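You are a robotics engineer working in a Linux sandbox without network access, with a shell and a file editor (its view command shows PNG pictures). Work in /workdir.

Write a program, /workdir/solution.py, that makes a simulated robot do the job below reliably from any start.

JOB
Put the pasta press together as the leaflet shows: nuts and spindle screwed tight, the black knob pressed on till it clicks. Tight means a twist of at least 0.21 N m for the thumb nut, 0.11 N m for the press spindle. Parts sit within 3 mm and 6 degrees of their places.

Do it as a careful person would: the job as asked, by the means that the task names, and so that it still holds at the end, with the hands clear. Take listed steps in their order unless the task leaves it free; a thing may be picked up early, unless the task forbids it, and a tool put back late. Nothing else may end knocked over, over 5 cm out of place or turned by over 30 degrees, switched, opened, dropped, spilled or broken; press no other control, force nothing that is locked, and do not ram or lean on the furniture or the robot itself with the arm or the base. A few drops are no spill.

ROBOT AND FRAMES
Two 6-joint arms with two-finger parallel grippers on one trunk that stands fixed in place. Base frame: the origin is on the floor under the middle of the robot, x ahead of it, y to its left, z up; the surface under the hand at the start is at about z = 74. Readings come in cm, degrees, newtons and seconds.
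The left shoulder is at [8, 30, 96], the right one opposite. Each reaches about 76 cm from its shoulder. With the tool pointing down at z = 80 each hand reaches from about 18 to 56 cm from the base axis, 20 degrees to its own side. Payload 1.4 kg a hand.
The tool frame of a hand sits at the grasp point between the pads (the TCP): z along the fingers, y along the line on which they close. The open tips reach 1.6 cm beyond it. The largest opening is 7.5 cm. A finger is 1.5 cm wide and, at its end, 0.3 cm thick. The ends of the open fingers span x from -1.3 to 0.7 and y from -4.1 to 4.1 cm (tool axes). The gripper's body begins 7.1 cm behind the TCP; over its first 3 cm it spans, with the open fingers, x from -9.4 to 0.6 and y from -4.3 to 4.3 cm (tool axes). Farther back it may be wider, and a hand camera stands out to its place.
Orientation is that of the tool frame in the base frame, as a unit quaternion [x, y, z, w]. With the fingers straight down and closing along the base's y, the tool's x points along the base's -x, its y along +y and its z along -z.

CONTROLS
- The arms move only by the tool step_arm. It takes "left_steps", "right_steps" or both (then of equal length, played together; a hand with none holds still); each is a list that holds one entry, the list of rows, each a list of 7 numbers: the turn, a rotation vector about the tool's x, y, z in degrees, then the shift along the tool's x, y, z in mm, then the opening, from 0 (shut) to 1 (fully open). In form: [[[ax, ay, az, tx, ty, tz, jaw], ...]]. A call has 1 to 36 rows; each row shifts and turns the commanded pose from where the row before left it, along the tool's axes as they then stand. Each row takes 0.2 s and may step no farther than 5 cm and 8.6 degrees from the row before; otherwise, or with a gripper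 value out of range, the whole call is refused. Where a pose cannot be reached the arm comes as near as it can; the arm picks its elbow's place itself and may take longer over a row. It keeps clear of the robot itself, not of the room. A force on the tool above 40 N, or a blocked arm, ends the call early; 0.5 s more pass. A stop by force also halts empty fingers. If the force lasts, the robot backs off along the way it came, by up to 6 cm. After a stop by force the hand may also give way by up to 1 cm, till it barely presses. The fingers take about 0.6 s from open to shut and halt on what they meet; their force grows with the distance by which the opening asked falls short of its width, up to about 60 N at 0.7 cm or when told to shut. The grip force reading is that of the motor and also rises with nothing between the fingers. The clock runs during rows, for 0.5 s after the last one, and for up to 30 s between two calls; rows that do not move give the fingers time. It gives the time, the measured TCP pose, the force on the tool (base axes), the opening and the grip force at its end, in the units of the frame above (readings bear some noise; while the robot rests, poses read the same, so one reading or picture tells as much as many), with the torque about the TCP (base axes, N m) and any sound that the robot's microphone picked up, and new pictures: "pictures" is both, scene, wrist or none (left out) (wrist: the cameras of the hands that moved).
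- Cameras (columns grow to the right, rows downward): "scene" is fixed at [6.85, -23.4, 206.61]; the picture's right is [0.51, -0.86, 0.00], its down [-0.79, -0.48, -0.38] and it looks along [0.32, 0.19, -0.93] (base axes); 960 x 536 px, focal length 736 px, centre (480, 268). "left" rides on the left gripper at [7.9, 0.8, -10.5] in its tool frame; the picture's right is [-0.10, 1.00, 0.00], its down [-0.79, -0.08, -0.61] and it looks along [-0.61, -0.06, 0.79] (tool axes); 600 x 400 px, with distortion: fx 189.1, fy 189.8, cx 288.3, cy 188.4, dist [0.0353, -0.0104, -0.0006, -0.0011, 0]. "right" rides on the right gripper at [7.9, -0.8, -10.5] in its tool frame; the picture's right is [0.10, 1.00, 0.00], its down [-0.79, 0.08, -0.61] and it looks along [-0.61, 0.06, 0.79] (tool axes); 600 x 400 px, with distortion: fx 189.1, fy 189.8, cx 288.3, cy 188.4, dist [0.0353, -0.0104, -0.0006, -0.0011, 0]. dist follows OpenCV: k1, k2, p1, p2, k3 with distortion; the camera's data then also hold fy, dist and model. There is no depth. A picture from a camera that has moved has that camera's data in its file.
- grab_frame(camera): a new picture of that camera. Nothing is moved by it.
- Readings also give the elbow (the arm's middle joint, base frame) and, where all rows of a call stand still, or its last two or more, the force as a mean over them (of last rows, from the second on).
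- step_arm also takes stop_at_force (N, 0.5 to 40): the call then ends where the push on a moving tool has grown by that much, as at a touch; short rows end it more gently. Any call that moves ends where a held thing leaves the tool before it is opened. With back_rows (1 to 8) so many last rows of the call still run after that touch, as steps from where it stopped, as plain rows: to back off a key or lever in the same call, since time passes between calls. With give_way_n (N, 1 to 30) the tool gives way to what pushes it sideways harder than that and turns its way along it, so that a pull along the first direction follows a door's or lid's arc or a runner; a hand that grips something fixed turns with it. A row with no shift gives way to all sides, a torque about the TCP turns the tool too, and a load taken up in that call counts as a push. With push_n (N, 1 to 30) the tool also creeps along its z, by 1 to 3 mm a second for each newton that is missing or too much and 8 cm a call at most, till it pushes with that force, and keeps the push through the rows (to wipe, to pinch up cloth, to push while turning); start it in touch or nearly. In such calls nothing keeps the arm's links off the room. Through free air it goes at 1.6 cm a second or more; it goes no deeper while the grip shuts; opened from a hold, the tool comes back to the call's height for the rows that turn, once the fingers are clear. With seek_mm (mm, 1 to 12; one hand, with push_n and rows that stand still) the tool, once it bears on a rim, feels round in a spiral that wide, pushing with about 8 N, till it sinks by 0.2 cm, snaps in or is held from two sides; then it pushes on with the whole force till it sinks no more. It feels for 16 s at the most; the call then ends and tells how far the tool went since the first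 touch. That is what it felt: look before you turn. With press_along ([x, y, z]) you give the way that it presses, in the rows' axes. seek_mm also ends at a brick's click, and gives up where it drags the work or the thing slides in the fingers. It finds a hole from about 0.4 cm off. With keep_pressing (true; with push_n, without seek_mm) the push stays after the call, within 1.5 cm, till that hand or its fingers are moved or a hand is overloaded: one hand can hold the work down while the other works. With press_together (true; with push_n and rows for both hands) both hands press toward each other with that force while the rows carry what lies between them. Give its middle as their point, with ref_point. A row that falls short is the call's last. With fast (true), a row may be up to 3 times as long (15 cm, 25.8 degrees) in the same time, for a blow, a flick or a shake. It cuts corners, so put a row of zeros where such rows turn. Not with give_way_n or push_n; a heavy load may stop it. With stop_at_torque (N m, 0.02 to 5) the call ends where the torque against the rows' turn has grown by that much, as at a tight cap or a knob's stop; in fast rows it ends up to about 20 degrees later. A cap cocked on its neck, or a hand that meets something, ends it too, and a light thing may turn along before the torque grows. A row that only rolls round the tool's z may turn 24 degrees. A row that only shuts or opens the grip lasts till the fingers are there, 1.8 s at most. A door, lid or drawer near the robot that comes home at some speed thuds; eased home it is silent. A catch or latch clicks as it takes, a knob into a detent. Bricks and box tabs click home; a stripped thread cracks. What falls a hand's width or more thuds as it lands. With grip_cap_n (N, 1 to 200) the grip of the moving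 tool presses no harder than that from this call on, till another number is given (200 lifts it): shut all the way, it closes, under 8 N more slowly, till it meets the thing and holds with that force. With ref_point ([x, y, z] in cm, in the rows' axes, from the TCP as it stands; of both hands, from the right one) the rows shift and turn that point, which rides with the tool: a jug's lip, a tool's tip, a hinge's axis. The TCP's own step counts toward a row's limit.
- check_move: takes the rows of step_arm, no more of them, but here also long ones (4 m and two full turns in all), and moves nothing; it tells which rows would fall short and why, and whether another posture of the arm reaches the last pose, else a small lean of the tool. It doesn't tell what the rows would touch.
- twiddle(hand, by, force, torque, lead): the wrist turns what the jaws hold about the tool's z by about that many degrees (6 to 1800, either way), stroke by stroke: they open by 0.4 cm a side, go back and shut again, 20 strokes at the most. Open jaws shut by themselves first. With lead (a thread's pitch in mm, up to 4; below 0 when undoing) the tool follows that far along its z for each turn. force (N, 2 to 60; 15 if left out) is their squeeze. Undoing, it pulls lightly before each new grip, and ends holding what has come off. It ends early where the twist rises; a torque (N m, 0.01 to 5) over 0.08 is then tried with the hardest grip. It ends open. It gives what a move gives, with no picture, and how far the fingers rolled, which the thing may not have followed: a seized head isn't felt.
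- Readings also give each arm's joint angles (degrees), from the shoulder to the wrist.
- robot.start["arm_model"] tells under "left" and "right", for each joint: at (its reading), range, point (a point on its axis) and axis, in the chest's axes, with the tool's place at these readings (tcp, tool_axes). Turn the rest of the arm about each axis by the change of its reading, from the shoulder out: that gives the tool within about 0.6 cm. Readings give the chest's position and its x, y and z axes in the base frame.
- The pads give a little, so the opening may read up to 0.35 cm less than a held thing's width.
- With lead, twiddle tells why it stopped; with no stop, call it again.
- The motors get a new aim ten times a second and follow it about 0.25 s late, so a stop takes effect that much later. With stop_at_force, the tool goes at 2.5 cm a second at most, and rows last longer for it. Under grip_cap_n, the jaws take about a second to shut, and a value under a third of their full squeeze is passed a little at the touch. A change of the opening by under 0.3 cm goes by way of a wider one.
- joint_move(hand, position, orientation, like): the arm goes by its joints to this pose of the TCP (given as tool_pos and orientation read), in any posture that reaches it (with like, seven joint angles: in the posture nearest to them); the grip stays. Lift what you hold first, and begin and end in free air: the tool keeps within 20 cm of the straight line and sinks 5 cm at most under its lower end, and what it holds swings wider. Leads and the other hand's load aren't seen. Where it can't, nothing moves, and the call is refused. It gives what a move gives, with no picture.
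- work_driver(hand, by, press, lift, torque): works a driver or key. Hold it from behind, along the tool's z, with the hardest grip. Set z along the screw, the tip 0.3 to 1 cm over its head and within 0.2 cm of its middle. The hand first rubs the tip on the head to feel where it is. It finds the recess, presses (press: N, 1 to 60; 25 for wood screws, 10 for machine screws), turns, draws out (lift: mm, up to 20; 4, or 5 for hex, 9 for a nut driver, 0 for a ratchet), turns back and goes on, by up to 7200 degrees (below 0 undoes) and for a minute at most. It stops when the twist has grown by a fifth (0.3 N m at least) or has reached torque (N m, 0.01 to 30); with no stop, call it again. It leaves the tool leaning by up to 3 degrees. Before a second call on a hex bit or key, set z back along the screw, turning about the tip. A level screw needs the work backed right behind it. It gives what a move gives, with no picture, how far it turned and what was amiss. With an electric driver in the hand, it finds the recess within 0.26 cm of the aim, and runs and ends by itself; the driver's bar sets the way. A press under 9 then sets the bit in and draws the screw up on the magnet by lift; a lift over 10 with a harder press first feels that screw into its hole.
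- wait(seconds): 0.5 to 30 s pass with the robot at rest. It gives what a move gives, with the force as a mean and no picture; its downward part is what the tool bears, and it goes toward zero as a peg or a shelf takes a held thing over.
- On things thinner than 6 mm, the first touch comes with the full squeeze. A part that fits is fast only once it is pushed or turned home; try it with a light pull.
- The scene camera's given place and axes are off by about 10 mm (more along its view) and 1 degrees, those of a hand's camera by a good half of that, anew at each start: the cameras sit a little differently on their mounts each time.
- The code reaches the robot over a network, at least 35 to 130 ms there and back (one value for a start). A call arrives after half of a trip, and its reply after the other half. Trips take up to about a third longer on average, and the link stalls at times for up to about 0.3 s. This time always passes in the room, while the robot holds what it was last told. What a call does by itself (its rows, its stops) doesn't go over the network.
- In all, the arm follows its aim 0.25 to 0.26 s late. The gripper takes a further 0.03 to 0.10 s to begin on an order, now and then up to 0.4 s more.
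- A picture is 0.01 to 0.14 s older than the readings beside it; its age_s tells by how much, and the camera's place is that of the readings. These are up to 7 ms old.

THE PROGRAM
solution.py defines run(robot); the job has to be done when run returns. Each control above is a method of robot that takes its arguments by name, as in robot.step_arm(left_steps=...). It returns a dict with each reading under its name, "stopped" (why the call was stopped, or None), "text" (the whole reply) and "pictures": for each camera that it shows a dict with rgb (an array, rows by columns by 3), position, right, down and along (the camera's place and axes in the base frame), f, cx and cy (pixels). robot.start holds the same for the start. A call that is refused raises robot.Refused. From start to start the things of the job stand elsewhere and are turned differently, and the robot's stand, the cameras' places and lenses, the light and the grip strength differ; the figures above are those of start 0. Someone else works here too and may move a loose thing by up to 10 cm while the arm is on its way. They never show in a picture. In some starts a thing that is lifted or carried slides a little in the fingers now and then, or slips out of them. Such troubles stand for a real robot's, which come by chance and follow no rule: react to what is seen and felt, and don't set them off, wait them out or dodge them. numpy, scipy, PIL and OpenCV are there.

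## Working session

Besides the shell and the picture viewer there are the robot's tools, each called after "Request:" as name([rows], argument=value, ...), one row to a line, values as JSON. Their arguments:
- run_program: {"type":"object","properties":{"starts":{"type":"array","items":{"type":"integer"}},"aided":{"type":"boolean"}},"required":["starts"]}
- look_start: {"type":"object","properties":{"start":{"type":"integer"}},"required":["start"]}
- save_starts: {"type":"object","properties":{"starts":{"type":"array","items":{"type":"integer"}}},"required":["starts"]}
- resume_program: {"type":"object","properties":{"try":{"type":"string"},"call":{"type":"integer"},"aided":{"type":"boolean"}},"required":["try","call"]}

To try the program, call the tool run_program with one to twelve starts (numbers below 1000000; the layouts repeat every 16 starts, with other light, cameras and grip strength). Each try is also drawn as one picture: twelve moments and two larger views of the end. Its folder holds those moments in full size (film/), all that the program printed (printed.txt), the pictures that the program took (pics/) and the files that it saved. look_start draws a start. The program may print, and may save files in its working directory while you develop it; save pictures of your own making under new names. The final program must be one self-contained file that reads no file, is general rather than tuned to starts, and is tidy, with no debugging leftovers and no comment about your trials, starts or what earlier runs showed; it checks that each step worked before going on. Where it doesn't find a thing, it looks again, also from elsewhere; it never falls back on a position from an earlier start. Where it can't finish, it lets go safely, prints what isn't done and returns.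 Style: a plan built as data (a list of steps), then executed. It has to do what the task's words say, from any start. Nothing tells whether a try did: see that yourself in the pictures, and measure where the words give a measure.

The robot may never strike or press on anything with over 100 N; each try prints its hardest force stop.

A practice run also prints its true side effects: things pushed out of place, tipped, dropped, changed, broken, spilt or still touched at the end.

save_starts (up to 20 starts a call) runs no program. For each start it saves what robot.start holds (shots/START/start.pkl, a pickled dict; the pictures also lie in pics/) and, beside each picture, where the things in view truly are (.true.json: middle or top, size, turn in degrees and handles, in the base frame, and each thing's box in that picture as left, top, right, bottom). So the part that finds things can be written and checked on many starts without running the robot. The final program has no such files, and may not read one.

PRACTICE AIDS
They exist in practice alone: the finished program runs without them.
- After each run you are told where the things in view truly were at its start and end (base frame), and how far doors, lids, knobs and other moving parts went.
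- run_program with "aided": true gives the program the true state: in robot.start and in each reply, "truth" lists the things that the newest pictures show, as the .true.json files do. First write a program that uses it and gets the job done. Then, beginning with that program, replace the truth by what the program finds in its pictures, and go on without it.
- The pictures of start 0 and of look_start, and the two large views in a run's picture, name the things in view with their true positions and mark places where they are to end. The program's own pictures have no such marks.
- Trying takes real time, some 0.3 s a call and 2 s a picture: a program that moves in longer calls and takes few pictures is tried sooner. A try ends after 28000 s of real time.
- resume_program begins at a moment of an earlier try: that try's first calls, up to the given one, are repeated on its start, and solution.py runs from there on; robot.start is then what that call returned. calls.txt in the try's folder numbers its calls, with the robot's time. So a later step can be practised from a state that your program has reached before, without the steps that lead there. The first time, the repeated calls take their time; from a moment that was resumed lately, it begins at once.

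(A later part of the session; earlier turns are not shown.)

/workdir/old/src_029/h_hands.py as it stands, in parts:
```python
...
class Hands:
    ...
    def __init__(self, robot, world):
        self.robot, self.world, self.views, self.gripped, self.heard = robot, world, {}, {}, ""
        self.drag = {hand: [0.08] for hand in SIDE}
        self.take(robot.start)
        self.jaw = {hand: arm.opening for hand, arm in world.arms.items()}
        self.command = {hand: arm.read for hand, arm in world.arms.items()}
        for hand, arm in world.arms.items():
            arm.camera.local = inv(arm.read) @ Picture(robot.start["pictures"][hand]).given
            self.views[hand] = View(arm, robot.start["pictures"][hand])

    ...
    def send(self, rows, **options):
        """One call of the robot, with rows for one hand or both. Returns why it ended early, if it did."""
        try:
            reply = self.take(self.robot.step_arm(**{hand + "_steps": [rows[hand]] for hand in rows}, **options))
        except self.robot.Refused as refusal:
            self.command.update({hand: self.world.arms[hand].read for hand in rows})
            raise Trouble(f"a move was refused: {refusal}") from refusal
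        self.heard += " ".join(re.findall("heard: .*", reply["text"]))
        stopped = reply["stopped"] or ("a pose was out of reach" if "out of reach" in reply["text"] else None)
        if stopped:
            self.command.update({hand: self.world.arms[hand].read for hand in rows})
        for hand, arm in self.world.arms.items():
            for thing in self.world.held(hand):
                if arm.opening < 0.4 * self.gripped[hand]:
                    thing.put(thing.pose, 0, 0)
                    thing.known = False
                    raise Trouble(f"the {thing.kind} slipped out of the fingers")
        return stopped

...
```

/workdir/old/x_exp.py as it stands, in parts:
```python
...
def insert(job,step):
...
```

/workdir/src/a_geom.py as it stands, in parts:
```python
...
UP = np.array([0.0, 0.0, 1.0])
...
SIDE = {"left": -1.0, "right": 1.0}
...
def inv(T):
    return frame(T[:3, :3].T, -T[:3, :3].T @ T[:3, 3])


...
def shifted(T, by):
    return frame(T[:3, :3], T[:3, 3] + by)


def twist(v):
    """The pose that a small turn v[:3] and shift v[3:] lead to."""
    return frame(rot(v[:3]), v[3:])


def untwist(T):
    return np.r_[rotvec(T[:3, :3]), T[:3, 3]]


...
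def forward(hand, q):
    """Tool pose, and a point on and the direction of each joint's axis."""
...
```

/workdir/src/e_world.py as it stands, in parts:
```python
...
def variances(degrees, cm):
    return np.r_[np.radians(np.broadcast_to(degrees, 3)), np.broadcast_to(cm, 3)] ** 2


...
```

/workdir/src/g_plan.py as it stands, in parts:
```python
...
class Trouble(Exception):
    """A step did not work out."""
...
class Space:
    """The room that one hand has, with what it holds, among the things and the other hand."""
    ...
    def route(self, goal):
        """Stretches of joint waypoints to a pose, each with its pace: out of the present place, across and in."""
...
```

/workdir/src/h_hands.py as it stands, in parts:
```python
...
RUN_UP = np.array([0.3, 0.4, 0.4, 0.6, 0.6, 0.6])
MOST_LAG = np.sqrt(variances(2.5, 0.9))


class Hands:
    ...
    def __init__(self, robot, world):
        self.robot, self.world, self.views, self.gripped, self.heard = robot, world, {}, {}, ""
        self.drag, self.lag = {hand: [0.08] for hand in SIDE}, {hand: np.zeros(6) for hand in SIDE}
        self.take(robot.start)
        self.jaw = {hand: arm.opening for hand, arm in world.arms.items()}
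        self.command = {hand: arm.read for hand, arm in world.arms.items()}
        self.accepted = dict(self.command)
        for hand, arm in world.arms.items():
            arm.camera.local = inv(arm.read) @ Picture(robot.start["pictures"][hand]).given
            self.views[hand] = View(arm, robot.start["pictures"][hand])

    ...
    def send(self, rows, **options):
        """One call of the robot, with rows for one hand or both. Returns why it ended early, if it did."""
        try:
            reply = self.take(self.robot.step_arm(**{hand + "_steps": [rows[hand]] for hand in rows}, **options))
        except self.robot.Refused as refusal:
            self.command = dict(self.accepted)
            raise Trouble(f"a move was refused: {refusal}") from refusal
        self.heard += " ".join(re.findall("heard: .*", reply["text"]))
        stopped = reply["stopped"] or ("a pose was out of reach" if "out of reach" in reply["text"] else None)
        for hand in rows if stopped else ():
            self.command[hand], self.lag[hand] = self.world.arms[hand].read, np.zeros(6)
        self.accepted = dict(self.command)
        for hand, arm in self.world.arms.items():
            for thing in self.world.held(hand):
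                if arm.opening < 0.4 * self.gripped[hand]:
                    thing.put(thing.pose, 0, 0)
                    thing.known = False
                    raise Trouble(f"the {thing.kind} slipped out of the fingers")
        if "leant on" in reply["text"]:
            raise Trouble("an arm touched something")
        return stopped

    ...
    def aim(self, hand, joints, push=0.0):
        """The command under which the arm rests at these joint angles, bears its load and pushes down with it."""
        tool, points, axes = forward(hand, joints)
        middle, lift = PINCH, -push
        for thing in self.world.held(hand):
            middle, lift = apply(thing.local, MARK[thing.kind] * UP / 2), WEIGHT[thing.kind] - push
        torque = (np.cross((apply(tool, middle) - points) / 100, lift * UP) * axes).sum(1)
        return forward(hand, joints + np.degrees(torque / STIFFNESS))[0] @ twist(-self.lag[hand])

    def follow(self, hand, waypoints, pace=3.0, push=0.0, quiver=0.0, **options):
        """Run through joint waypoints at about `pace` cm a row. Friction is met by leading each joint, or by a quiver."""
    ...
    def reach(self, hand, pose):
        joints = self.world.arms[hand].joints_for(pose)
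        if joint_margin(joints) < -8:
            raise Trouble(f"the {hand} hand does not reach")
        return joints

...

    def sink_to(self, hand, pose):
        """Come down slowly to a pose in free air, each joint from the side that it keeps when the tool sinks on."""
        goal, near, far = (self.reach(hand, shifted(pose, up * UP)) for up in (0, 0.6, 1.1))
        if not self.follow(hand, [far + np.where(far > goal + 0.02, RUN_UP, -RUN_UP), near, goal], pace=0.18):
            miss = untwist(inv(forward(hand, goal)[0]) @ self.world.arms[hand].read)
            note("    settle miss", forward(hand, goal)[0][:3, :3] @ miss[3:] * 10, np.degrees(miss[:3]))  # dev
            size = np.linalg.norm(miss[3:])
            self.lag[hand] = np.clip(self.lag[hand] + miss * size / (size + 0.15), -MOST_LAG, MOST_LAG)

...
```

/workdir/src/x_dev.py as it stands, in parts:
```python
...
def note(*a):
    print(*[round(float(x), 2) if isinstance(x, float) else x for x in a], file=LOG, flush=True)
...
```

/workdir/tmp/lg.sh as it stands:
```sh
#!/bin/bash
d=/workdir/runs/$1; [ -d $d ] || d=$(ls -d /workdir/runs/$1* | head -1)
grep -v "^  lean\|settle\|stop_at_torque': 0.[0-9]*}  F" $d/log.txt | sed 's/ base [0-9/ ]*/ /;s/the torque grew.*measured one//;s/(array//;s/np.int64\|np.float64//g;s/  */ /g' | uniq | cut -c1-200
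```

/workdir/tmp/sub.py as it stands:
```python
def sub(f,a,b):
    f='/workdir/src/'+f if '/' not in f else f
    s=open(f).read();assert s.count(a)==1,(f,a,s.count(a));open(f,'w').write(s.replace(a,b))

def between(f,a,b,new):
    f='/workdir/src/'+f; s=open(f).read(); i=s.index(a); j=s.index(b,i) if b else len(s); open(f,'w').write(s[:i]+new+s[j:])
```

```bash
cd /workdir && python - <<'EOF'
import sys; sys.path.insert(0,'tmp')
from sub import sub, between
sub('h_hands.py','''        self.drag, self.lag = {hand: [0.08] for hand in SIDE}, {hand: np.zeros(6) for hand in SIDE}
''','''        self.drag = {hand: [0.08] for hand in SIDE}
''')
sub('h_hands.py','MOST_LAG = np.sqrt(variances(2.5, 0.9))\n','')
sub('h_hands.py','''        for hand in rows if stopped else ():
            self.command[hand], self.lag[hand] = self.world.arms[hand].read, np.zeros(6)
''','''        if stopped:
            self.command.update({hand: self.world.arms[hand].read for hand in (SIDE if reply["stopped"] else rows)})
''')
sub('h_hands.py'," @ twist(-self.lag[hand])","")
between('h_hands.py','    def sink_to(',None,'''    def learn_miss(self, hand, joints, scatter):
        """Allow from now on for how far the tool came to rest off its goal, unless that is its usual scatter."""
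        miss = untwist(inv(forward(hand, joints)[0]) @ self.world.arms[hand].read)
        note("    settle miss", scatter, forward(hand, joints)[0][:3, :3] @ miss[3:] * 10, np.degrees(miss[:3]))  # dev
        size = np.linalg.norm(miss[3:])
        self.command[hand] = self.accepted[hand] = self.command[hand] @ twist(miss * size / (size + scatter))

    def sink_to(self, hand, pose):
        """Come down slowly to a pose in free air, each joint from the side that it keeps when the tool sinks on."""
        goal, near, far = (self.reach(hand, shifted(pose, up * UP)) for up in (0, 0.6, 1.1))
        if not self.follow(hand, [far + np.where(far > goal + 0.02, RUN_UP, -RUN_UP), near, goal], pace=0.18):
            self.learn_miss(hand, goal, scatter=0.15)

    def travel(self, hand, goal):
        """Go to a pose by a clear way."""
        arm = self.world.arms[hand]
        space = Space(self.world, arm, max(arm.opening, self.jaw[hand]))
        for waypoints, pace in space.route(goal):
            if waypoints and (stopped := self.follow(hand, waypoints, pace)):
                raise Trouble(f"the {hand} hand was stopped on its way: {stopped}")
        self.learn_miss(hand, self.reach(hand, goal), scatter=1.0)
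''')
EOF
tmp/lg.sh 034_start73 | sed -n '/== 1 /,/== 2/p' | head -70; ls runs/033_start66/pics | grep png | sed -n 25,110p | tr '\n' ' '
```

```text
== 1 lay the die in the base
 grip 3.82 left 50 -25.0 0.0 True [-0.77 -0. -0.64] [-0.87 0. -0.5 ]
 #13 look die [-1.62 15.48 -0. ] [-0. 0.] 55/88 true [-1.5 15.4 0. ] 0 -78.0
 #15 look die [-1.68 15.51 -0. ] [-0. 0.] 51/62 true [-1.5 15.4 0. ] 0 -78.0
 #17 look die [-1.69 15.52 -0. ] [-0. 0.] 59/78 true [-1.5 15.4 0. ] 0 -78.0
 #19 look die [-1.68 15.52 -0. ] [-0. 0.] 51/77 true [-1.5 15.4 0. ] 0 -78.0
 pick error [-0.11 0.29 -0.06 1.09 -0.29 -0.11]
 #23 look die [-1.55 15.42 3.02] [3.3 1.4] 37/71 true [-1.4 15.4 3. ] 0 -78.0
 #27 look die [-0.27 -0.07 7.78] [-7.4 1.5] 42/70 22/37 true [-0.4 0. 7.2] 11 -54.0
 #30 look die [0.16 0.22 6.66] [-6.7 2.1] 46/70 22/33 true [0. 0.3 6.1] 10 -54.0
 #33 look die [0.04 0.03 6.73] [-7.3 2.6] 50/72 23/34 true [-0.1 0.1 6.2] 10 -54.0
 enter [0.01 0.01 5.55] [0.5, -0.2, -1.2]
 #35 look die [-0.05 0.04 5.51] [-5.9 2.1] 34/38 16/31 true [-0.2 0.1 4.9] 10 -54.0
 enter [-0.05 0.04 5.51] [-0.1, -0.5, -2.1]
 #38 look die [-0.13 -0.02 5.44] [-6.1 1.9] 35/36 21/28 true [-0.2 0. 4.8] 11 -54.0
 #42 look die [ 0.05 -0.01 5.16] [0.7 0.2] 36/43 2/35 true [-0.1 0. 5. ] 0 -53.0
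 among [0.64 0.62 0.25 0.02 0.48]
 seen False [ 0.05 -0.01 5.17] [0.5 0.23]
 #46 look die [-0.02 -0.03 4.89] [-0.7 1.3] 0/0 49/61 true [-0.1 0. 5. ] 0 -53.0
 among [0.84 0.84 0.64 0.29 0.92]
 seen True [-0.04 -0.22 5.3 ] [-10.19 3.62]
TROUBLE the die does not rest in its place
 #47 look die [-0.01 -0.03 4.88] [-1.1 1.5] 0/0 54/63 true [-0.1 0. 5. ] 0 -53.0
 among [0.86 0.82 0.6 0.34 0.93]
 seen True [ 0.02 -0.23 5.3 ] [-12.85 3.19]
 #49 look die [-0.01 -0.04 4.9 ] [-1.4 1.7] 0/0 49/57 true [-0.1 0. 5. ] 0 -53.0
 among [0.86 0.78 0.6 0.27 0.97]
 seen True [ 0. -0.24 5.3 ] [-12.61 3.65]
 #53 look die [-0. -0.24 5.3 ] [-12.6 3.7] 0/55 true [-0.1 0. 5. ] 0 -53.0
TROUBLE the die is not seen where it was
 #54 look die [0.07 0.01 5.18] [ 0.4 -0.5] 24/32 9/12 true [-0.1 0. 5. ] 0 -53.0
 among [0.78 0.63 0.44 0.06 0.14]
 seen True [0.06 0.01 5.23] [-0.85 -0.39]
SAVED s2 call 54 t 161.5
== 2 stand the barrel over the die
056_left.png 056_right.png 060_left.png 060_right.png 065_left.png 065_right.png 071_left.png 076_left.png 076_right.png 080_left.png 080_right.png 083_left.png 083_right.png 088_left.png 094_left.png 094_right.png 097_left.png 097_right.png 101_left.png 101_right.png 106_left.png 112_left.png 112_right.png 115_left.png 115_right.png 118_left.png 118_right.png 124_left.png 129_left.png 129_right.png 133_left.png 133_right.png 136_left.png 136_right.png 141_left.png 146_left.png 146_right.png 150_left.png 150_right.png 153_left.png 153_right.png 158_left.png 163_left.png 163_right.png 166_left.png 166_right.png 170_left.png 170_right.png 174_left.png 176_left.png 179_left.png 181_left.png 185_left.png 190_left.png 190_right.png 194_left.png 194_right.png 198_left.png 198_right.png 200_left.png 200_right.png 202_left.png 202_right.png 206_left.png 206_right.png 212_left.png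 214_left.png 216_left.png 218_left.png 223_left.png 227_left.png 227_right.png 232_left.png 232_right.png 236_left.png 236_right.png 239_left.png 239_right.png 241_left.png 241_right.png 249_left.png 249_right.png 253_right.png 255_right.png 257_right.png 260_right.png 
```

```bash
cd /workdir; ls; wc -l src/*; cat tmp/dev.sh; cat tmp/fk.sh; cat build.py
```

```text
build.py
old
pics
runs
shots
solution.py
src
start0
tmp
   123 src/a_geom.py
   129 src/b_shapes.py
    54 src/c_models.py
   141 src/d_picture.py
   250 src/e_world.py
   156 src/f_find.py
   174 src/g_plan.py
   151 src/h_hands.py
     8 src/header.txt
   160 src/i_eyes.py
   519 src/j_tasks.py
    56 src/k_run.py
    95 src/x_dev.py
     2 src/x_run.py
  2018 total
#!/bin/bash
cd /workdir; python build.py src/x_dev.py src/x_run.py; sed -i "s/print(f\"Trouble in the step '{words}': {trouble}.\")/pass/" solution.py; date
#!/bin/bash
cd /workdir; export OMP_NUM_THREADS=1; (timeout 560 python tmp/fake.py 0,1,2,3,4,5,6,7 v > tmp/f0.txt 2>&1 &  timeout 560 python tmp/fake.py 8,9,10,11,12,13,14,15 v > tmp/f1.txt 2>&1; wait); grep -h -E "calls|FAIL|RAISE|Error|LIMIT" tmp/f0.txt tmp/f1.txt | uniq | cut -c1-150 | head -40
"""python build.py [extra.py ...]: joins src/[a-w]_*.py (and the extras) into solution.py"""
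import glob,sys,re
files=sorted(glob.glob('src/[a-w]_*.py'))+sys.argv[1:]
dev=len(sys.argv)>1
imports,body=[],[]
for f in files:
    lines=[]
    for l in open(f).read().split('\n'):
        if l.endswith('# build:drop') or (l.endswith('# dev') and not dev): continue
        if re.match(r'(import|from) \w',l):
            if l not in imports: imports.append(l)
            continue
        lines.append(l)
    body.append('\n'.join(lines).strip('\n'))
head=open('src/header.txt').read() if glob.glob('src/header.txt') else ''
open('solution.py','w').write(head+'\n'.join(sorted(imports,key=lambda l:(l.split()[1].split('.')[0] in('cv2','numpy','scipy'),l.startswith('from'),l)))+'\n\n'+'\n\n\n'.join(body)+'\n')
compile(open('solution.py').read(),'solution.py','exec')
```

```bash
cd /workdir; cat src/h_hands.py
```

```text
from g_plan import *  # build:drop
import re
from contextlib import suppress
from itertools import islice

FULL_OPENING, NEARLY_SHUT = 7.5, 0.2
MOST_ROWS = 36
STIFFNESS = np.array([80.0, 80.0, 80.0, 10.0, 10.0, 10.0])
FRICTION = np.array([0.22, 0.65, 0.33, 0.3, 0.28, 0.27])
QUIVER = FRICTION * [2.2, 1.6, -2.2, -2.4, 2.4, 2.4]
RUN_UP = np.array([0.3, 0.4, 0.4, 0.6, 0.6, 0.6])


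class Hands:
    """Moves the soft arms to true poses, and feeds every reading and picture to the world."""

    def __init__(self, robot, world):
        self.robot, self.world, self.views, self.gripped, self.heard = robot, world, {}, {}, ""
        self.drag = {hand: [0.08] for hand in SIDE}
        self.take(robot.start)
        self.jaw = {hand: arm.opening for hand, arm in world.arms.items()}
        self.command = {hand: arm.read for hand, arm in world.arms.items()}
        self.accepted = dict(self.command)
        for hand, arm in world.arms.items():
            arm.camera.local = inv(arm.read) @ Picture(robot.start["pictures"][hand]).given
            self.views[hand] = View(arm, robot.start["pictures"][hand])

    def take(self, reply):
        self.reply = reply
        for hand, arm in self.world.arms.items():
            read = frame(Rotation.from_quat(reply[hand + "_orientation"]).as_matrix(), reply[hand + "_tool_pos"])
            arm.follow(read, np.delete(reply[hand + "_joint angles"], 2), reply[hand + "_opening"])
        return reply

    def rows(self, hand, aim):
        """The rows that take the commanded pose to an aim, rounded as the robot rounds them."""
        step = untwist(inv(self.command[hand]) @ aim)
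        count = 1 + int(max(np.linalg.norm(step[3:]) / 4.5, np.degrees(np.linalg.norm(step[:3])) / 8.0))
        for left in range(count, 0, -1):
            step = untwist(inv(self.command[hand]) @ aim) / left
            degrees, mm = np.degrees(step[:3]).round(2), (10 * step[3:]).round(1)
            self.command[hand] = self.command[hand] @ twist(np.r_[np.radians(degrees), mm / 10])
            yield [*degrees.tolist(), *mm.tolist(), float(np.clip(self.jaw[hand] / FULL_OPENING, 0, 1))]

    def play(self, hand, aims, **options):
        """Command one pose after the other. Returns why the arm stopped early, if it did."""
        rows = (row for aim in aims for row in self.rows(hand, aim))
        while batch := list(islice(rows, MOST_ROWS)):
            if stopped := self.send({hand: batch}, **options):
                return stopped
        return None

    def send(self, rows, **options):
        """One call of the robot, with rows for one hand or both. Returns why it ended early, if it did."""
        try:
            reply = self.take(self.robot.step_arm(**{hand + "_steps": [rows[hand]] for hand in rows}, **options))
        except self.robot.Refused as refusal:
            self.command = dict(self.accepted)
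            raise Trouble(f"a move was refused: {refusal}") from refusal
        self.heard += " ".join(re.findall("heard: .*", reply["text"]))
        stopped = reply["stopped"] or ("a pose was out of reach" if "out of reach" in reply["text"] else None)
        if stopped:
            self.command.update({hand: self.world.arms[hand].read for hand in (SIDE if reply["stopped"] else rows)})
        self.accepted = dict(self.command)
        for hand, arm in self.world.arms.items():
            for thing in self.world.held(hand):
                if arm.opening < 0.4 * self.gripped[hand]:
                    thing.put(thing.pose, 0, 0)
                    thing.known = False
                    raise Trouble(f"the {thing.kind} slipped out of the fingers")
        if "leant on" in reply["text"]:
            raise Trouble("an arm touched something")
        return stopped

    def hold(self, hand, thing):
        arm = self.world.arms[hand]
        thing.put(thing.pose, 2.0, 0.15, arm.tool)
        thing.handled, self.gripped[hand] = True, arm.opening

    def set_jaw(self, hand, opening, **options):
        self.jaw[hand] = opening
        self.play(hand, [self.command[hand]] * 2, **options)

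    def snap(self, *hands):
        self.send({hand: list(self.rows(hand, self.command[hand])) for hand in hands}, pictures="wrist")
        self.views.update({hand: View(self.world.arms[hand], self.reply["pictures"][hand]) for hand in hands})
        return [self.views[hand] for hand in hands]

    def aim(self, hand, joints, push=0.0):
        """The command under which the arm rests at these joint angles, bears its load and pushes down with it."""
        tool, points, axes = forward(hand, joints)
        middle, lift = PINCH, -push
        for thing in self.world.held(hand):
            middle, lift = apply(thing.local, MARK[thing.kind] * UP / 2), WEIGHT[thing.kind] - push
        torque = (np.cross((apply(tool, middle) - points) / 100, lift * UP) * axes).sum(1)
        return forward(hand, joints + np.degrees(torque / STIFFNESS))[0]

    def follow(self, hand, waypoints, pace=3.0, push=0.0, quiver=0.0, **options):
        """Run through joint waypoints at about `pace` cm a row. Friction is met by leading each joint, or by a quiver."""
        corners = np.array([self.world.arms[hand].joints_now()] + list(waypoints))
        fine = np.vstack([corners[:1]] + [np.linspace(a, b, 2 + int(np.abs(b - a).max() / 3))[1:] for a, b in zip(corners, corners[1:])])
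        poses = [forward(hand, q)[0] for q in fine]
        steps = np.array([untwist(inv(a) @ b) for a, b in zip(poses, poses[1:])])
        cost = np.maximum(np.linalg.norm(steps[:, 3:], axis=1) / pace, np.degrees(np.linalg.norm(steps[:, :3], axis=1)) / min(6.0, 8 * pace))
        clock = np.r_[0, np.cumsum(cost + 1e-9)]
        times = np.linspace(0, clock[-1], 2 + int(clock[-1]))
        path = np.column_stack([np.interp(times, clock, column) for column in fine.T])
        drags = [np.zeros(6)]
        for change in np.diff(path, axis=0):
            drags.append(np.clip(drags[-1] + change / 0.15, -1, 1))
        led = path[1:] + FRICTION * drags[1:] * (1 - 0.6 * quiver)
        if quiver:
            led = [q + quiver * (-1) ** k * QUIVER for k, q in enumerate([*led, led[-1], led[-1]])] + [led[-1]]
        return self.play(hand, [self.aim(hand, q, push) for q in led], **options)

    def reach(self, hand, pose):
        joints = self.world.arms[hand].joints_for(pose)
        if joint_margin(joints) < -8:
            raise Trouble(f"the {hand} hand does not reach")
        return joints

    def glide(self, hand, *poses, pace=1.0, **options):
        """Move in straight lines through true poses."""
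        waypoints = []
        for a, b in zip((self.world.arms[hand].tool.pose,) + poses, poses):
            step = untwist(inv(a) @ b)
            count = 1 + int(np.linalg.norm(step * [10, 10, 10, 1, 1, 1]))
            waypoints += [self.reach(hand, a @ twist(step * (k + 1) / count)) for k in range(count)]
        return self.follow(hand, waypoints, pace, **options)

    def learn_miss(self, hand, joints, scatter):
        """Allow from now on for how far the tool came to rest off its goal, unless that is its usual scatter."""
        miss = untwist(inv(forward(hand, joints)[0]) @ self.world.arms[hand].read)
        note("    settle miss", scatter, forward(hand, joints)[0][:3, :3] @ miss[3:] * 10, np.degrees(miss[:3]))  # dev
        size = np.linalg.norm(miss[3:])
        self.command[hand] = self.accepted[hand] = self.command[hand] @ twist(miss * size / (size + scatter))

    def sink_to(self, hand, pose):
        """Come down slowly to a pose in free air, each joint from the side that it keeps when the tool sinks on."""
        goal, near, far = (self.reach(hand, shifted(pose, up * UP)) for up in (0, 0.6, 1.1))
        if not self.follow(hand, [far + np.where(far > goal + 0.02, RUN_UP, -RUN_UP), near, goal], pace=0.18):
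            self.learn_miss(hand, goal, scatter=0.15)

    def travel(self, hand, goal):
        """Go to a pose by a clear way."""
        arm = self.world.arms[hand]
        space = Space(self.world, arm, max(arm.opening, self.jaw[hand]))
        for waypoints, pace in space.route(goal):
            if waypoints and (stopped := self.follow(hand, waypoints, pace)):
                raise Trouble(f"the {hand} hand was stopped on its way: {stopped}")
        self.learn_miss(hand, self.reach(hand, goal), scatter=1.0)
```

```bash
cd /workdir; cat src/j_tasks.py
```

```text
from i_eyes import *  # build:drop
from collections import namedtuple

# Where a part is pinched above its foot, its width there, and the height that the fingers have to pass.
Grip = namedtuple("Grip", "height width top")
GRIPS = {"die": Grip(1.8, 4.6, 2.0), "barrel": Grip(7.3, 5.6, 8.5), "piston": Grip(3.6, 2.2, 4.2),
         "yoke": Grip(1.25, 3.6, 2.2), "nut": Grip(1.25, 3.0, 1.6), "spindle": Grip(6.6, 2.8, 8.0),
         "wheel": Grip(2.1, 2.9, 2.3), "knob": Grip(1.25, 2.2, 2.1)}
# How a part is moved: by which hand, its lean against the part, and the tool poses that take it and let it go.
Way = namedtuple("Way", "cost hand lean pinch place direct")
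# How far a threaded part is turned at a time, at what pace, and the growth of the twist that ends it.
Swing = namedtuple("Swing", "degrees pace stop")


class Task:
    """The work of one step. `do` raises Trouble where something fails, and may then be called again."""

    def __init__(self, eyes, step):
        self.eyes, self.hands, self.world = eyes, eyes.hands, eyes.world
        self.part, self.spec, self.hand = step.part, step.spec, None

    @property
    def thing(self):
        return self.world.things[self.part]

    @property
    def grip(self):
        return GRIPS[self.thing.kind]

    @property
    def arm(self):
        return self.world.arms[self.hand]

    @property
    def height(self):
        return self.thing.pose[2, 3]

    def spot(self, z):
        return np.array([0.0, self.spec.y, z])

    def glide(self, *poses, **options):
        return self.hands.glide(self.hand, *poses, **options)

    def look(self, **options):
        return self.eyes.look(self.hand, OTHER[self.hand], **options)

    def settle(self, pose, within):
        """Whether the tool rests near enough to a pose; if not, it comes down to it anew."""
        near = np.linalg.norm(pose[:3, 3] - self.arm.tool.pose[:3, 3]) < within
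        if not near:
            note("  resettle", self.arm.tool.pose[:3, 3] - pose[:3, 3])  # dev
            self.hands.sink_to(self.hand, pose)
        return near

    def shut(self):
        """Shut the fingers and see that the part is between them."""
        self.hands.set_jaw(self.hand, 0.0)
        if not -0.55 < self.arm.opening - self.grip.width < 0.3:
            note("  opening", self.arm.opening)  # dev
            self.hands.set_jaw(self.hand, self.grip.width + 1.2)
            raise Trouble(f"the fingers missed the {self.part}")

    def twist_felt(self):
        """The torque with which the part resists a clockwise turn about its axis, in N m."""
        force, torque = (self.hands.reply[self.hand + name] for name in ("_contact_force", "_ft_torque"))
        return torque[2] + np.cross((self.arm.tool.pose[:3, 3] - self.spot(0)) / 100, force)[2]

    def abandon(self):
        """Leave nothing in the fingers."""


class Survey(Task):
    shift = np.zeros(3)

    def do(self):
        shift, self.shift = self.shift, self.world.random.uniform((-4, -3, 0), (2, 3, 4))
        self.eyes.survey(shift)


class StandClear(Task):
    def do(self):
        for hand in SIDE:
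            if self.world.arms[hand].tied:
                self.eyes.park(hand)


class SetDown(Task):
    """Picks a part up and lowers it into its place."""
    TIP, FROM_ABOVE, MOST_TILT, MOST_OFFSET, SLACK = 0, (False, True), 4.5, 0.27, 0.25
    way, origin, heading, offset, arrived, tried = None, None, 0.0, np.zeros(3), False, ()

    def do(self):
        if self.thing.parent is None:
            self.arrived |= self.over_its_place()
            if self.arrived and self.rests_in_place():
                return
            self.eyes.search()
            if not self.thing.known:
                raise Trouble(f"the {self.part} is nowhere in sight")
            self.pick()
        if not self.way.direct:
            self.put_down(self.way.place)
            self.eyes.examine(self.thing)
            raise Trouble(f"the {self.part} lay so that it had to be turned first")
        self.carry()
        for _ in range(3):
            self.steer(self.spec.entry + 0.5)
            if self.enter(0.65):
                break
            self.draw_out()
            self.thing.loosen_in_hand(3.0, 0.25)
            self.look(tries=4)
        else:
            raise Trouble(f"the {self.part} does not go in")
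        self.lower()
        self.release()
        if not self.rests_in_place():
            raise Trouble(f"the {self.part} does not rest in its place")

    def placing_headings(self, bearing):
        if self.spec.stop < POST_TOP - 6:
            return [0]
        return [-90, 90] if self.thing.kind == "yoke" else bearing + np.arange(-70, 71, 10)

    def over_its_place(self):
        return np.linalg.norm((self.thing.pose[:3, 3] - self.spot(0))[:2]) < 1.5 and self.height > 3

    def upright(self):
        return self.thing.pose[2, 2] > 0.8

    def gape(self):
        return min(self.grip.width + (0.9 if self.over_its_place() else 2.0), FULL_OPENING)

    def pinches(self, pose, lean):
        """Tool poses that pinch the part from above where it has this pose, leaning by so much against its axis."""
        height = self.grip.top - self.grip.height if self.thing.pose[2, 2] < -0.8 else self.grip.height
        headings = (-90, 90) if self.thing.kind == "yoke" else range(0, 360, 5)
        pinches = (pose @ pinch_pose(height * UP, heading, lean) for heading in headings)
        return [pinch for pinch in pinches if pinch[2, 2] < 0 and abs(pinch[2, 1]) < 0.5]

    def direct_ways(self, wide, narrow):
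        """The ways in which a hand, opened wide to take and narrow to let go, can bring the part into its place."""
        spec, there = self.spec, self.spot(self.spec.stop + self.grip.height)
        headings = self.placing_headings(wide.arm.bearing(there))
        for lean in range(15, 56, 5) if self.upright() else range(55, 91, 5):
            cost, place = narrow.easiest([pinch_pose(there, heading, lean + self.TIP) for heading in headings], spec.entry - spec.stop + 2.5)
            if place is not None:
                more, pinch = wide.easiest(self.pinches(self.thing.pose, lean), 4, self.tried)
                yield Way(cost + more + lean / 40, wide.arm.hand, lean, pinch, place, direct=True)

    def turning_ways(self, wide, narrow):
        """The ways in which a hand can lay the part down in the open: upright, or else on its side and crosswise."""
        kind, spot = self.thing.kind, wide.free_spot()
        tilts = [0, 10] * (kind != "spindle") + [90, 100] * (not self.upright())
        rests = [(tilt, shifted(resting(kind, wide.arm.bearing(spot) + aside, tilt), spot)) for tilt in tilts for aside in (-80, 80)]
        for lean in range(-135, 136, 5):
            cost, pinch = wide.easiest(self.pinches(self.thing.pose, lean), 4, self.tried)
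            for tilt, rest in rests if pinch is not None else ():
                more, place = narrow.easiest(self.pinches(rest, lean), 4)
                yield Way(cost + more + tilt / 10, wide.arm.hand, lean, pinch, place, direct=False)

    def choose_way(self):
        """The nearer hand takes the part unless that is hard. A part caught over its place is taken as it was left."""
        thing, best = self.thing, Way(np.inf, *[None] * 5)
        if self.way is not None and self.over_its_place():
            return self.way._replace(pinch=pinch_pose(apply(thing.pose, self.grip.height * UP), self.heading, self.way.lean + self.TIP))
        nearer = "left" if thing.pose[1, 3] > 0 else "right"
        for ways in (self.direct_ways, self.turning_ways):
            for hand in (nearer, OTHER[nearer]):
                if best.cost > 5:
                    spaces = (Space(self.world, self.world.arms[hand], opening, [thing], []) for opening in (self.gape(), self.grip.width + 0.6))
                    best = min([best, *ways(*spaces)], key=lambda way: way.cost)
            if best.hand is not None:
                note("  grip", best.cost, best.hand, best.lean, heading_of(best.pinch), heading_of(best.place), best.direct, best.pinch[2, :3], best.place[2, :3])  # dev
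                return best
        thing.known = False
        raise Trouble(f"no hand has room to take the {self.part}")

    def pick(self):
        hands, thing, grip = self.hands, self.thing, self.grip
        self.way = self.choose_way()
        self.hand, self.heading, self.tried = self.way.hand, heading_of(self.way.place), (*self.tried, self.way.pinch)
        pinch = inv(thing.pose) @ self.way.pinch
        above = grip.top - grip.height if self.upright() else grip.width / 2

        def aim(up):
            return shifted(thing.pose @ pinch, up * UP)

        self.eyes.park(OTHER[self.hand])
        hands.jaw[self.hand] = self.gape()
        hands.travel(self.hand, aim(above + 3.5))
        for up in (above + 1.6, 0):
            self.eyes.check_around(self.hand, thing)
            self.glide(aim(up), pace=0.4)
        for _ in range(2):
            self.eyes.look(self.hand)
            if self.settle(aim(0), within=0.16):
                break
        note("  pick error", untwist(inv(aim(0)) @ self.arm.tool.pose) * [57, 57, 57, 10, 10, 10])  # dev
        if np.linalg.norm(aim(0)[:3, 3] - self.arm.tool.pose[:3, 3]) > 0.5:
            raise Trouble(f"the fingers do not get down to the {self.part}")
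        self.shut()
        self.origin, self.arrived = self.arm.tool.pose, False
        hands.hold(self.hand, thing)
        self.glide(shifted(self.origin, (4.5 if thing.kind == "spindle" else 3) * UP), pace=0.6)
        self.eyes.look(self.hand)

    def attitude(self, turned_by):
        """The tool's axes when it holds the part upright."""
        local, level = self.thing.local, turn("z", self.heading + turned_by) @ DOWN
        axis = level @ local[:3, 2]
        R = rot(unit(np.cross(axis, UP)) * np.arccos(np.clip(axis[2], -1, 1))) @ level
        return turn("z", -wrap(azimuth(R @ local[:3, 0]), 180)) @ R if self.thing.kind == "yoke" else R

    def carrying_pose(self, z, turned_by=0.0):
        """The tool pose that holds the part over its place, with its foot at this height."""
        R = self.attitude(turned_by)
        return frame(R, self.spot(z) + self.offset - R @ self.thing.local[:3, 3])

    def work_poses(self):
        return [self.carrying_pose(z) for z in (self.spec.stop, self.spec.entry + 3)]

    def draw_out(self):
        if self.over_its_place() and self.height < self.spec.entry + 1:
            self.glide(shifted(self.arm.tool.pose, (self.spec.entry + 1.5 - self.height) * UP), pace=0.3, quiver=0.4)

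    def carry(self):
        self.draw_out()
        self.offset = np.zeros(3)
        self.eyes.observe(OTHER[self.hand], self.spot(self.spec.entry), self.thing.kind, self.work_poses())
        self.hands.travel(self.hand, self.carrying_pose(self.spec.entry + 1.7))

    def steer(self, z):
        """Bring the part to a height over its place, watched by both hands' cameras."""

        def there(within):
            miss = self.spot(z) - self.thing.pose[:3, 3]
            return np.linalg.norm(miss[:2]) < within and abs(miss[2]) < 0.3

        for within in (0.06, 0.06, 0.08, 0.1, 0.12):
            self.look()
            if there(within):
                return
            for _ in range(3):
                self.hands.sink_to(self.hand, self.carrying_pose(z))
                if there(0.05):
                    break

    def enter(self, depth):
        """Lower the part till it has entered its place; where it meets a rim, feel round for the opening."""
        inside, rim = (self.carrying_pose(self.spec.entry - d) for d in (depth, 0))
        spiral = [shifted(rim, turn("z", a) @ [0.08 + a / 3600, 0, 0]) for a in range(0, 1081, 45)]

        def entered():
            note("  enter", self.thing.pose[:3, 3], self.hands.reply[self.hand + "_contact_force"])  # dev
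            return self.height < self.spec.entry - depth / 2

        self.glide(inside, pace=0.18)
        if not entered():
            self.glide(inside, pace=0.18, push=1.0, quiver=0.4)
        if not entered():
            self.glide(shifted(rim, 0.2 * UP), rim, pace=0.18)
            self.glide(*spiral, rim, inside, pace=0.12, push=3.0, quiver=0.5)
        self.look()
        return entered() and np.linalg.norm((self.spot(0) - self.thing.pose[:3, 3])[:2]) < 0.45

    def trim(self):
        """Lean the command against the part's offset from the axis."""
        self.offset = np.clip(self.offset + 0.5 * (self.spot(0) - self.thing.pose[:3, 3]) * [1, 1, 0], -0.4, 0.4)

    def lower(self):
        for push in (0, 2, 4, 6):
            self.glide(self.carrying_pose(self.spec.stop), pace=0.25, push=push, quiver=0.4 + push / 15)
            self.look()
            if self.height < self.spec.stop + self.SLACK:
                return
            self.trim()
            self.glide(self.carrying_pose(self.height + 0.2), pace=0.25, quiver=0.4)
        raise Trouble(f"the {self.part} sticks on its way down")

    def release(self):
        self.glide(self.arm.tool.pose, push=WEIGHT[self.thing.kind], quiver=0.4)
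        self.thing.put(self.thing.pose, 2.0, 0.15)
        self.hands.set_jaw(self.hand, self.arm.opening + 0.9)
        self.glide(shifted(self.arm.tool.pose, 3 * UP))

    def rests_in_place(self):
        """Whether the cameras show the part on its seat. If it is caught higher up, that is where it is known to be."""
        thing, spec = self.thing, self.spec
        seat = frame(turn("z", heading_of(thing.pose)), self.spot(spec.seat))
        guesses = [shifted(seat, up * UP) for up in np.arange(0, spec.entry - spec.seat + 0.6, 0.6)] + [thing.pose]
        for from_above in self.FROM_ABOVE:
            if from_above:
                self.eyes.inspect(self.spot(spec.seat + self.grip.top))
            thing.known = True
            thing.put(seat, 2.0, 0.15)
            if self.seen_seated(self.look(), guesses):
                thing.put(frame(turn("z", heading_of(thing.pose)), [*thing.pose[:2, 3], spec.seat]), (0, 0, 0.5), (0.03, 0.03, 0))
                thing.mounted = True
                return True
        return False

    def seen_seated(self, views, guesses):
        find_among(self.world, views, self.thing, guesses)
        pose = self.thing.pose
        note("  seen", self.thing.known, pose[:3, 3], np.degrees(pose[:2, 2]))  # dev
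        return (self.thing.known and pose[2, 2] > np.cos(np.radians(self.MOST_TILT))
                and np.linalg.norm(pose[:3, 3] - self.spot(self.spec.seat)) < self.MOST_OFFSET)

    def put_down(self, pose):
        self.hands.travel(self.hand, shifted(pose, 4 * UP))
        self.eyes.look(self.hand)
        self.glide(shifted(pose, -0.15 * UP), pace=0.25, quiver=0.4)
        self.release()

    def abandon(self):
        """Leave the part in its place if it has entered there, else put it back where it was taken from."""
        if self.thing.parent is None:
            return
        if self.over_its_place() and self.height < self.spec.entry - 0.3:
            self.release()
        else:
            self.draw_out()
            self.put_down(self.origin)


class LayIn(SetDown):
    """The posts leave the hand room only if it leans further than the table allows, so the die goes in near edge first."""
    TIP, MOST_TILT, MOST_OFFSET = 10, 5.0, 0.38

    def attitude(self, turned_by):
        return tool_pose(np.zeros(3), self.heading, self.way.lean + self.TIP)[:3, :3]

    def lower(self):
        """With its near edge drawn against the rim, the die's far edge clears the rim as it drops."""
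        self.offset = np.array([-0.3, 0.0, 0.0])
        self.glide(self.carrying_pose(self.height), pace=0.12)
        super().lower()


class DropIn(SetDown):
    """Lets the piston sink into the barrel, in whose shade its top shows as a lighter grey disc."""
    FROM_ABOVE, SLACK = (True,), 0.8

    def seen_seated(self, views, guesses):
        view = min(views, key=lambda view: np.linalg.norm(view.camera[:2, 3]))
        middles = square(0.2, 0.05)[:, None] + self.spot(self.spec.seat + self.grip.top)
        ring = np.array([turn("z", a)[:, 0] for a in range(0, 360, 15)])
        disc, round_it = (sample(view.picture.rgb + 1, view.picture.project(apply(inv(view.camera), middles + radius * ring)))
                          for radius in self.grip.width / 2 + np.array([-0.2, 0.2]))
        note("  disc", np.median(disc.sum(2) / round_it.sum(2), axis=1).max(), np.median(disc[..., 0] / disc[..., 2]))  # dev
        if np.median(disc.sum(2) / round_it.sum(2), axis=1).max() > 1.12 and np.median(disc[..., 0] / disc[..., 2]) < 1.7:
            self.thing.put(guesses[0], 0, 0)
            return True
        find_among(self.world, views, self.thing, [pose for pose in guesses if pose[2, 3] + self.grip.top > self.spec.entry])
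        return False


class KeyOn(SetDown):
    """Sets the wheel on the spindle, turned so that the hexagon takes it."""
    HEXAGON_TOP, PLAY = 21.35, 9.5

    def placing_headings(self, bearing):
        return [bearing + 35]

    def work_poses(self):
        return [self.carrying_pose(z, by) for by in (0, -40, -80) for z in (self.spec.stop, self.spec.entry + 3)]

    def lower(self):
        for by in range(0, -71, -5):
            self.glide(self.carrying_pose(self.HEXAGON_TOP + 0.2, min(by + 5, 0)), self.carrying_pose(self.HEXAGON_TOP + 0.2, by), pace=0.18, quiver=0.4)
            self.trim()
            self.glide(self.carrying_pose(self.HEXAGON_TOP - 0.7, by), pace=0.12, push=1.5, quiver=0.4)
            note("  key", by, self.thing.pose[:3, 3])  # dev
            if self.height < self.HEXAGON_TOP - 0.45:
                break
        else:
            raise Trouble("the wheel does not slip over the hexagon")
        self.heading += by
        self.offset = np.zeros(3)
        try:
            super().lower()
            self.centre()
        finally:
            self.heading -= by

    def centre(self):
        """Turn on till the hexagon's flanks bear, and back to the middle of the play."""
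        for by in range(-2, -21, -2):
            self.glide(self.carrying_pose(self.spec.stop, by), pace=0.25)
            dev_key(self, by)  # dev
            if self.twist_felt() > 0.25:
                break
        self.glide(self.carrying_pose(self.spec.stop, wrap(heading_of(self.arm.tool.pose) - self.heading) + self.PLAY), pace=0.25)


class PressOn(SetDown):
    """Presses the knob on till it clicks."""

    def pick(self):
        super().pick()
        self.hands.heard = ""

    def lower(self):
        for push in (3, 6, 10, 14, 18):
            self.trim()
            self.glide(self.carrying_pose(self.spec.stop), pace=0.18, push=push, quiver=0.4)
            if push >= 10 and re.search("snap|click", self.hands.heard):
                return
        raise Trouble("the knob does not click")


class RunDown(Task):
    """Turns a part down its thread, stroke by stroke, till it meets its seat."""
    LEAN, STROKE, MARGIN = 40, 120, 0.17
    BRISK, SLOW, NIBBLE = Swing(STROKE + 5, 0.6, 0.7), Swing(35, 0.15, 0.45), Swing(4.5, 0.3, 1.0)
    firm = 0

    def do(self):
        self.hand, self.firm = self.spec.hand, 0
        first, last = self.sweep()
        self.approach(first, last)
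        for count in range(50):
            self.settle(self.holding_pose(first), within=0.25)
            self.shut()
            try:
                self.stroke(last)
            finally:
                self.glide(self.arm.tool.pose)
                self.hands.set_jaw(self.hand, self.grip.width + 1.2)
            self.glide(*map(self.holding_pose, np.linspace(first + wrap(heading_of(self.arm.tool.pose) - first), first, 12)))
            if count % 3 == 0 or self.finished():
                self.watch()
            if self.finished():
                self.glide(self.holding_pose(first, 3))
                return
            self.glide(self.holding_pose(first), pace=0.2)
        raise Trouble(f"the {self.part} does not come to its seat")

    def turn_left(self):
        """The degrees that the part has yet to turn, going by its height."""
        return (self.height - self.spec.seat) / self.spec.pitch * 360

    def finished(self):
        return self.firm >= 2 or self.turn_left() < 45

    def holding_pose(self, heading, up=0.0):
        return pinch_pose(self.thing.pose[:3, 3] + (self.spec.hold + up) * UP, heading, self.LEAN) @ frame(p=(0, 0, 0.2))

    def sweep(self):
        """The headings between which the hand can swing round the part."""
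        space = Space(self.world, self.arm, self.grip.width + 1.2, [self.thing], [])

        def end(way):
            heading = self.arm.bearing(self.spot(0))
            for _ in range(self.STROKE // 10):
                poses = [self.holding_pose(heading + 5 * way, up) for up in (self.spec.seat - self.height, 0, 3)]
                if any(joint_margin(self.arm.joints_for(pose)) < 4 or space.clearance(pose) < -0.1 for pose in poses):
                    break
                heading += 5 * way
            return heading

        note("  sweep", end(1), end(-1))  # dev
        return end(1), end(-1)

    def approach(self, first, last):
        work = [self.holding_pose(heading, up) for heading in np.linspace(first, last, 6) for up in (0, 3)]
        self.eyes.observe(OTHER[self.hand], self.spot(POST_TOP), self.thing.kind, work)
        self.hands.jaw[self.hand] = self.grip.width + 1.6
        self.hands.travel(self.hand, self.holding_pose(first, 3))
        for up in (1, 0):
            self.watch()
            self.glide(self.holding_pose(first, up), pace=0.3)

    def watch(self):
        """See that the part has come as far down the thread as its turns say."""
        if agreement(self.thing, *(view.support for view in self.look())) < 0.4:
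            note("  LOOSENED")  # dev
            self.thing.loosen(0, (0.05, 0.05, 0.3))
            self.look()

    def swing(self, grasp, degrees, manner):
        """Carry the part, gripped in the given pose, further clockwise round its axis. Returns whether it stopped early."""
        axis, pitch, start = frame(p=self.thing.pose[:3, 3]), self.spec.pitch, self.arm.tool.pose
        angles = wrap(heading_of(grasp) - heading_of(start)) + np.linspace(0, degrees, 2 + int(abs(degrees) / 10))[1:]
        poses = [axis @ frame(turn("z", -a), -pitch * a / 360 * UP) @ inv(axis) @ grasp for a in angles]
        stopped = self.glide(*poses, pace=manner.pace, push=1.0, stop_at_torque=manner.stop)
        turns = wrap(heading_of(start) - heading_of(self.arm.tool.pose)) / 360
        self.thing.local = shifted(self.thing.local, -pitch * turns * UP)
        if self.arm.opening < self.grip.width - 0.6:
            raise Trouble(f"the fingers came off the {self.part}")
        return stopped is not None

    def stroke(self, last):
        """Turn briskly well above the seat, slowly near it, and in nibbles once the part resists."""
        grasp, drag, resists = self.arm.tool.pose, self.hands.drag[self.hand], self.firm > 0
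        felt = []  # dev
        for _ in range(50):
            left, free = wrap(heading_of(self.arm.tool.pose) - last), self.turn_left() - 90
            if self.finished() or left < self.NIBBLE.degrees:
                break
            manner = self.NIBBLE if resists else self.BRISK if free > self.SLOW.degrees else self.SLOW
            resists |= self.swing(grasp, min(manner.degrees, left, max(free, self.SLOW.degrees)), manner)
            felt.append("BSN"[[self.BRISK, self.SLOW, self.NIBBLE].index(manner)] + "%.2f" % self.twist_felt())  # dev
            if self.twist_felt() - np.median(drag) > self.spec.twist + self.MARGIN:
                self.firm, resists = self.firm + 1, True
            elif manner is self.BRISK:
                drag.append(self.twist_felt())
        note("  stroke", round(self.turn_left()), np.median(drag), *felt)  # dev
        if self.firm >= 2 and self.turn_left() > 540:
            self.swing(grasp, wrap(heading_of(self.arm.tool.pose) - heading_of(grasp)), self.BRISK)
            raise Trouble(f"the {self.part} binds above its seat")


class Tighten(RunDown):
    """Turns a part down its thread till the twist on its seat has twice been well above what is asked."""

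    def finished(self):
        return self.firm >= 2
```

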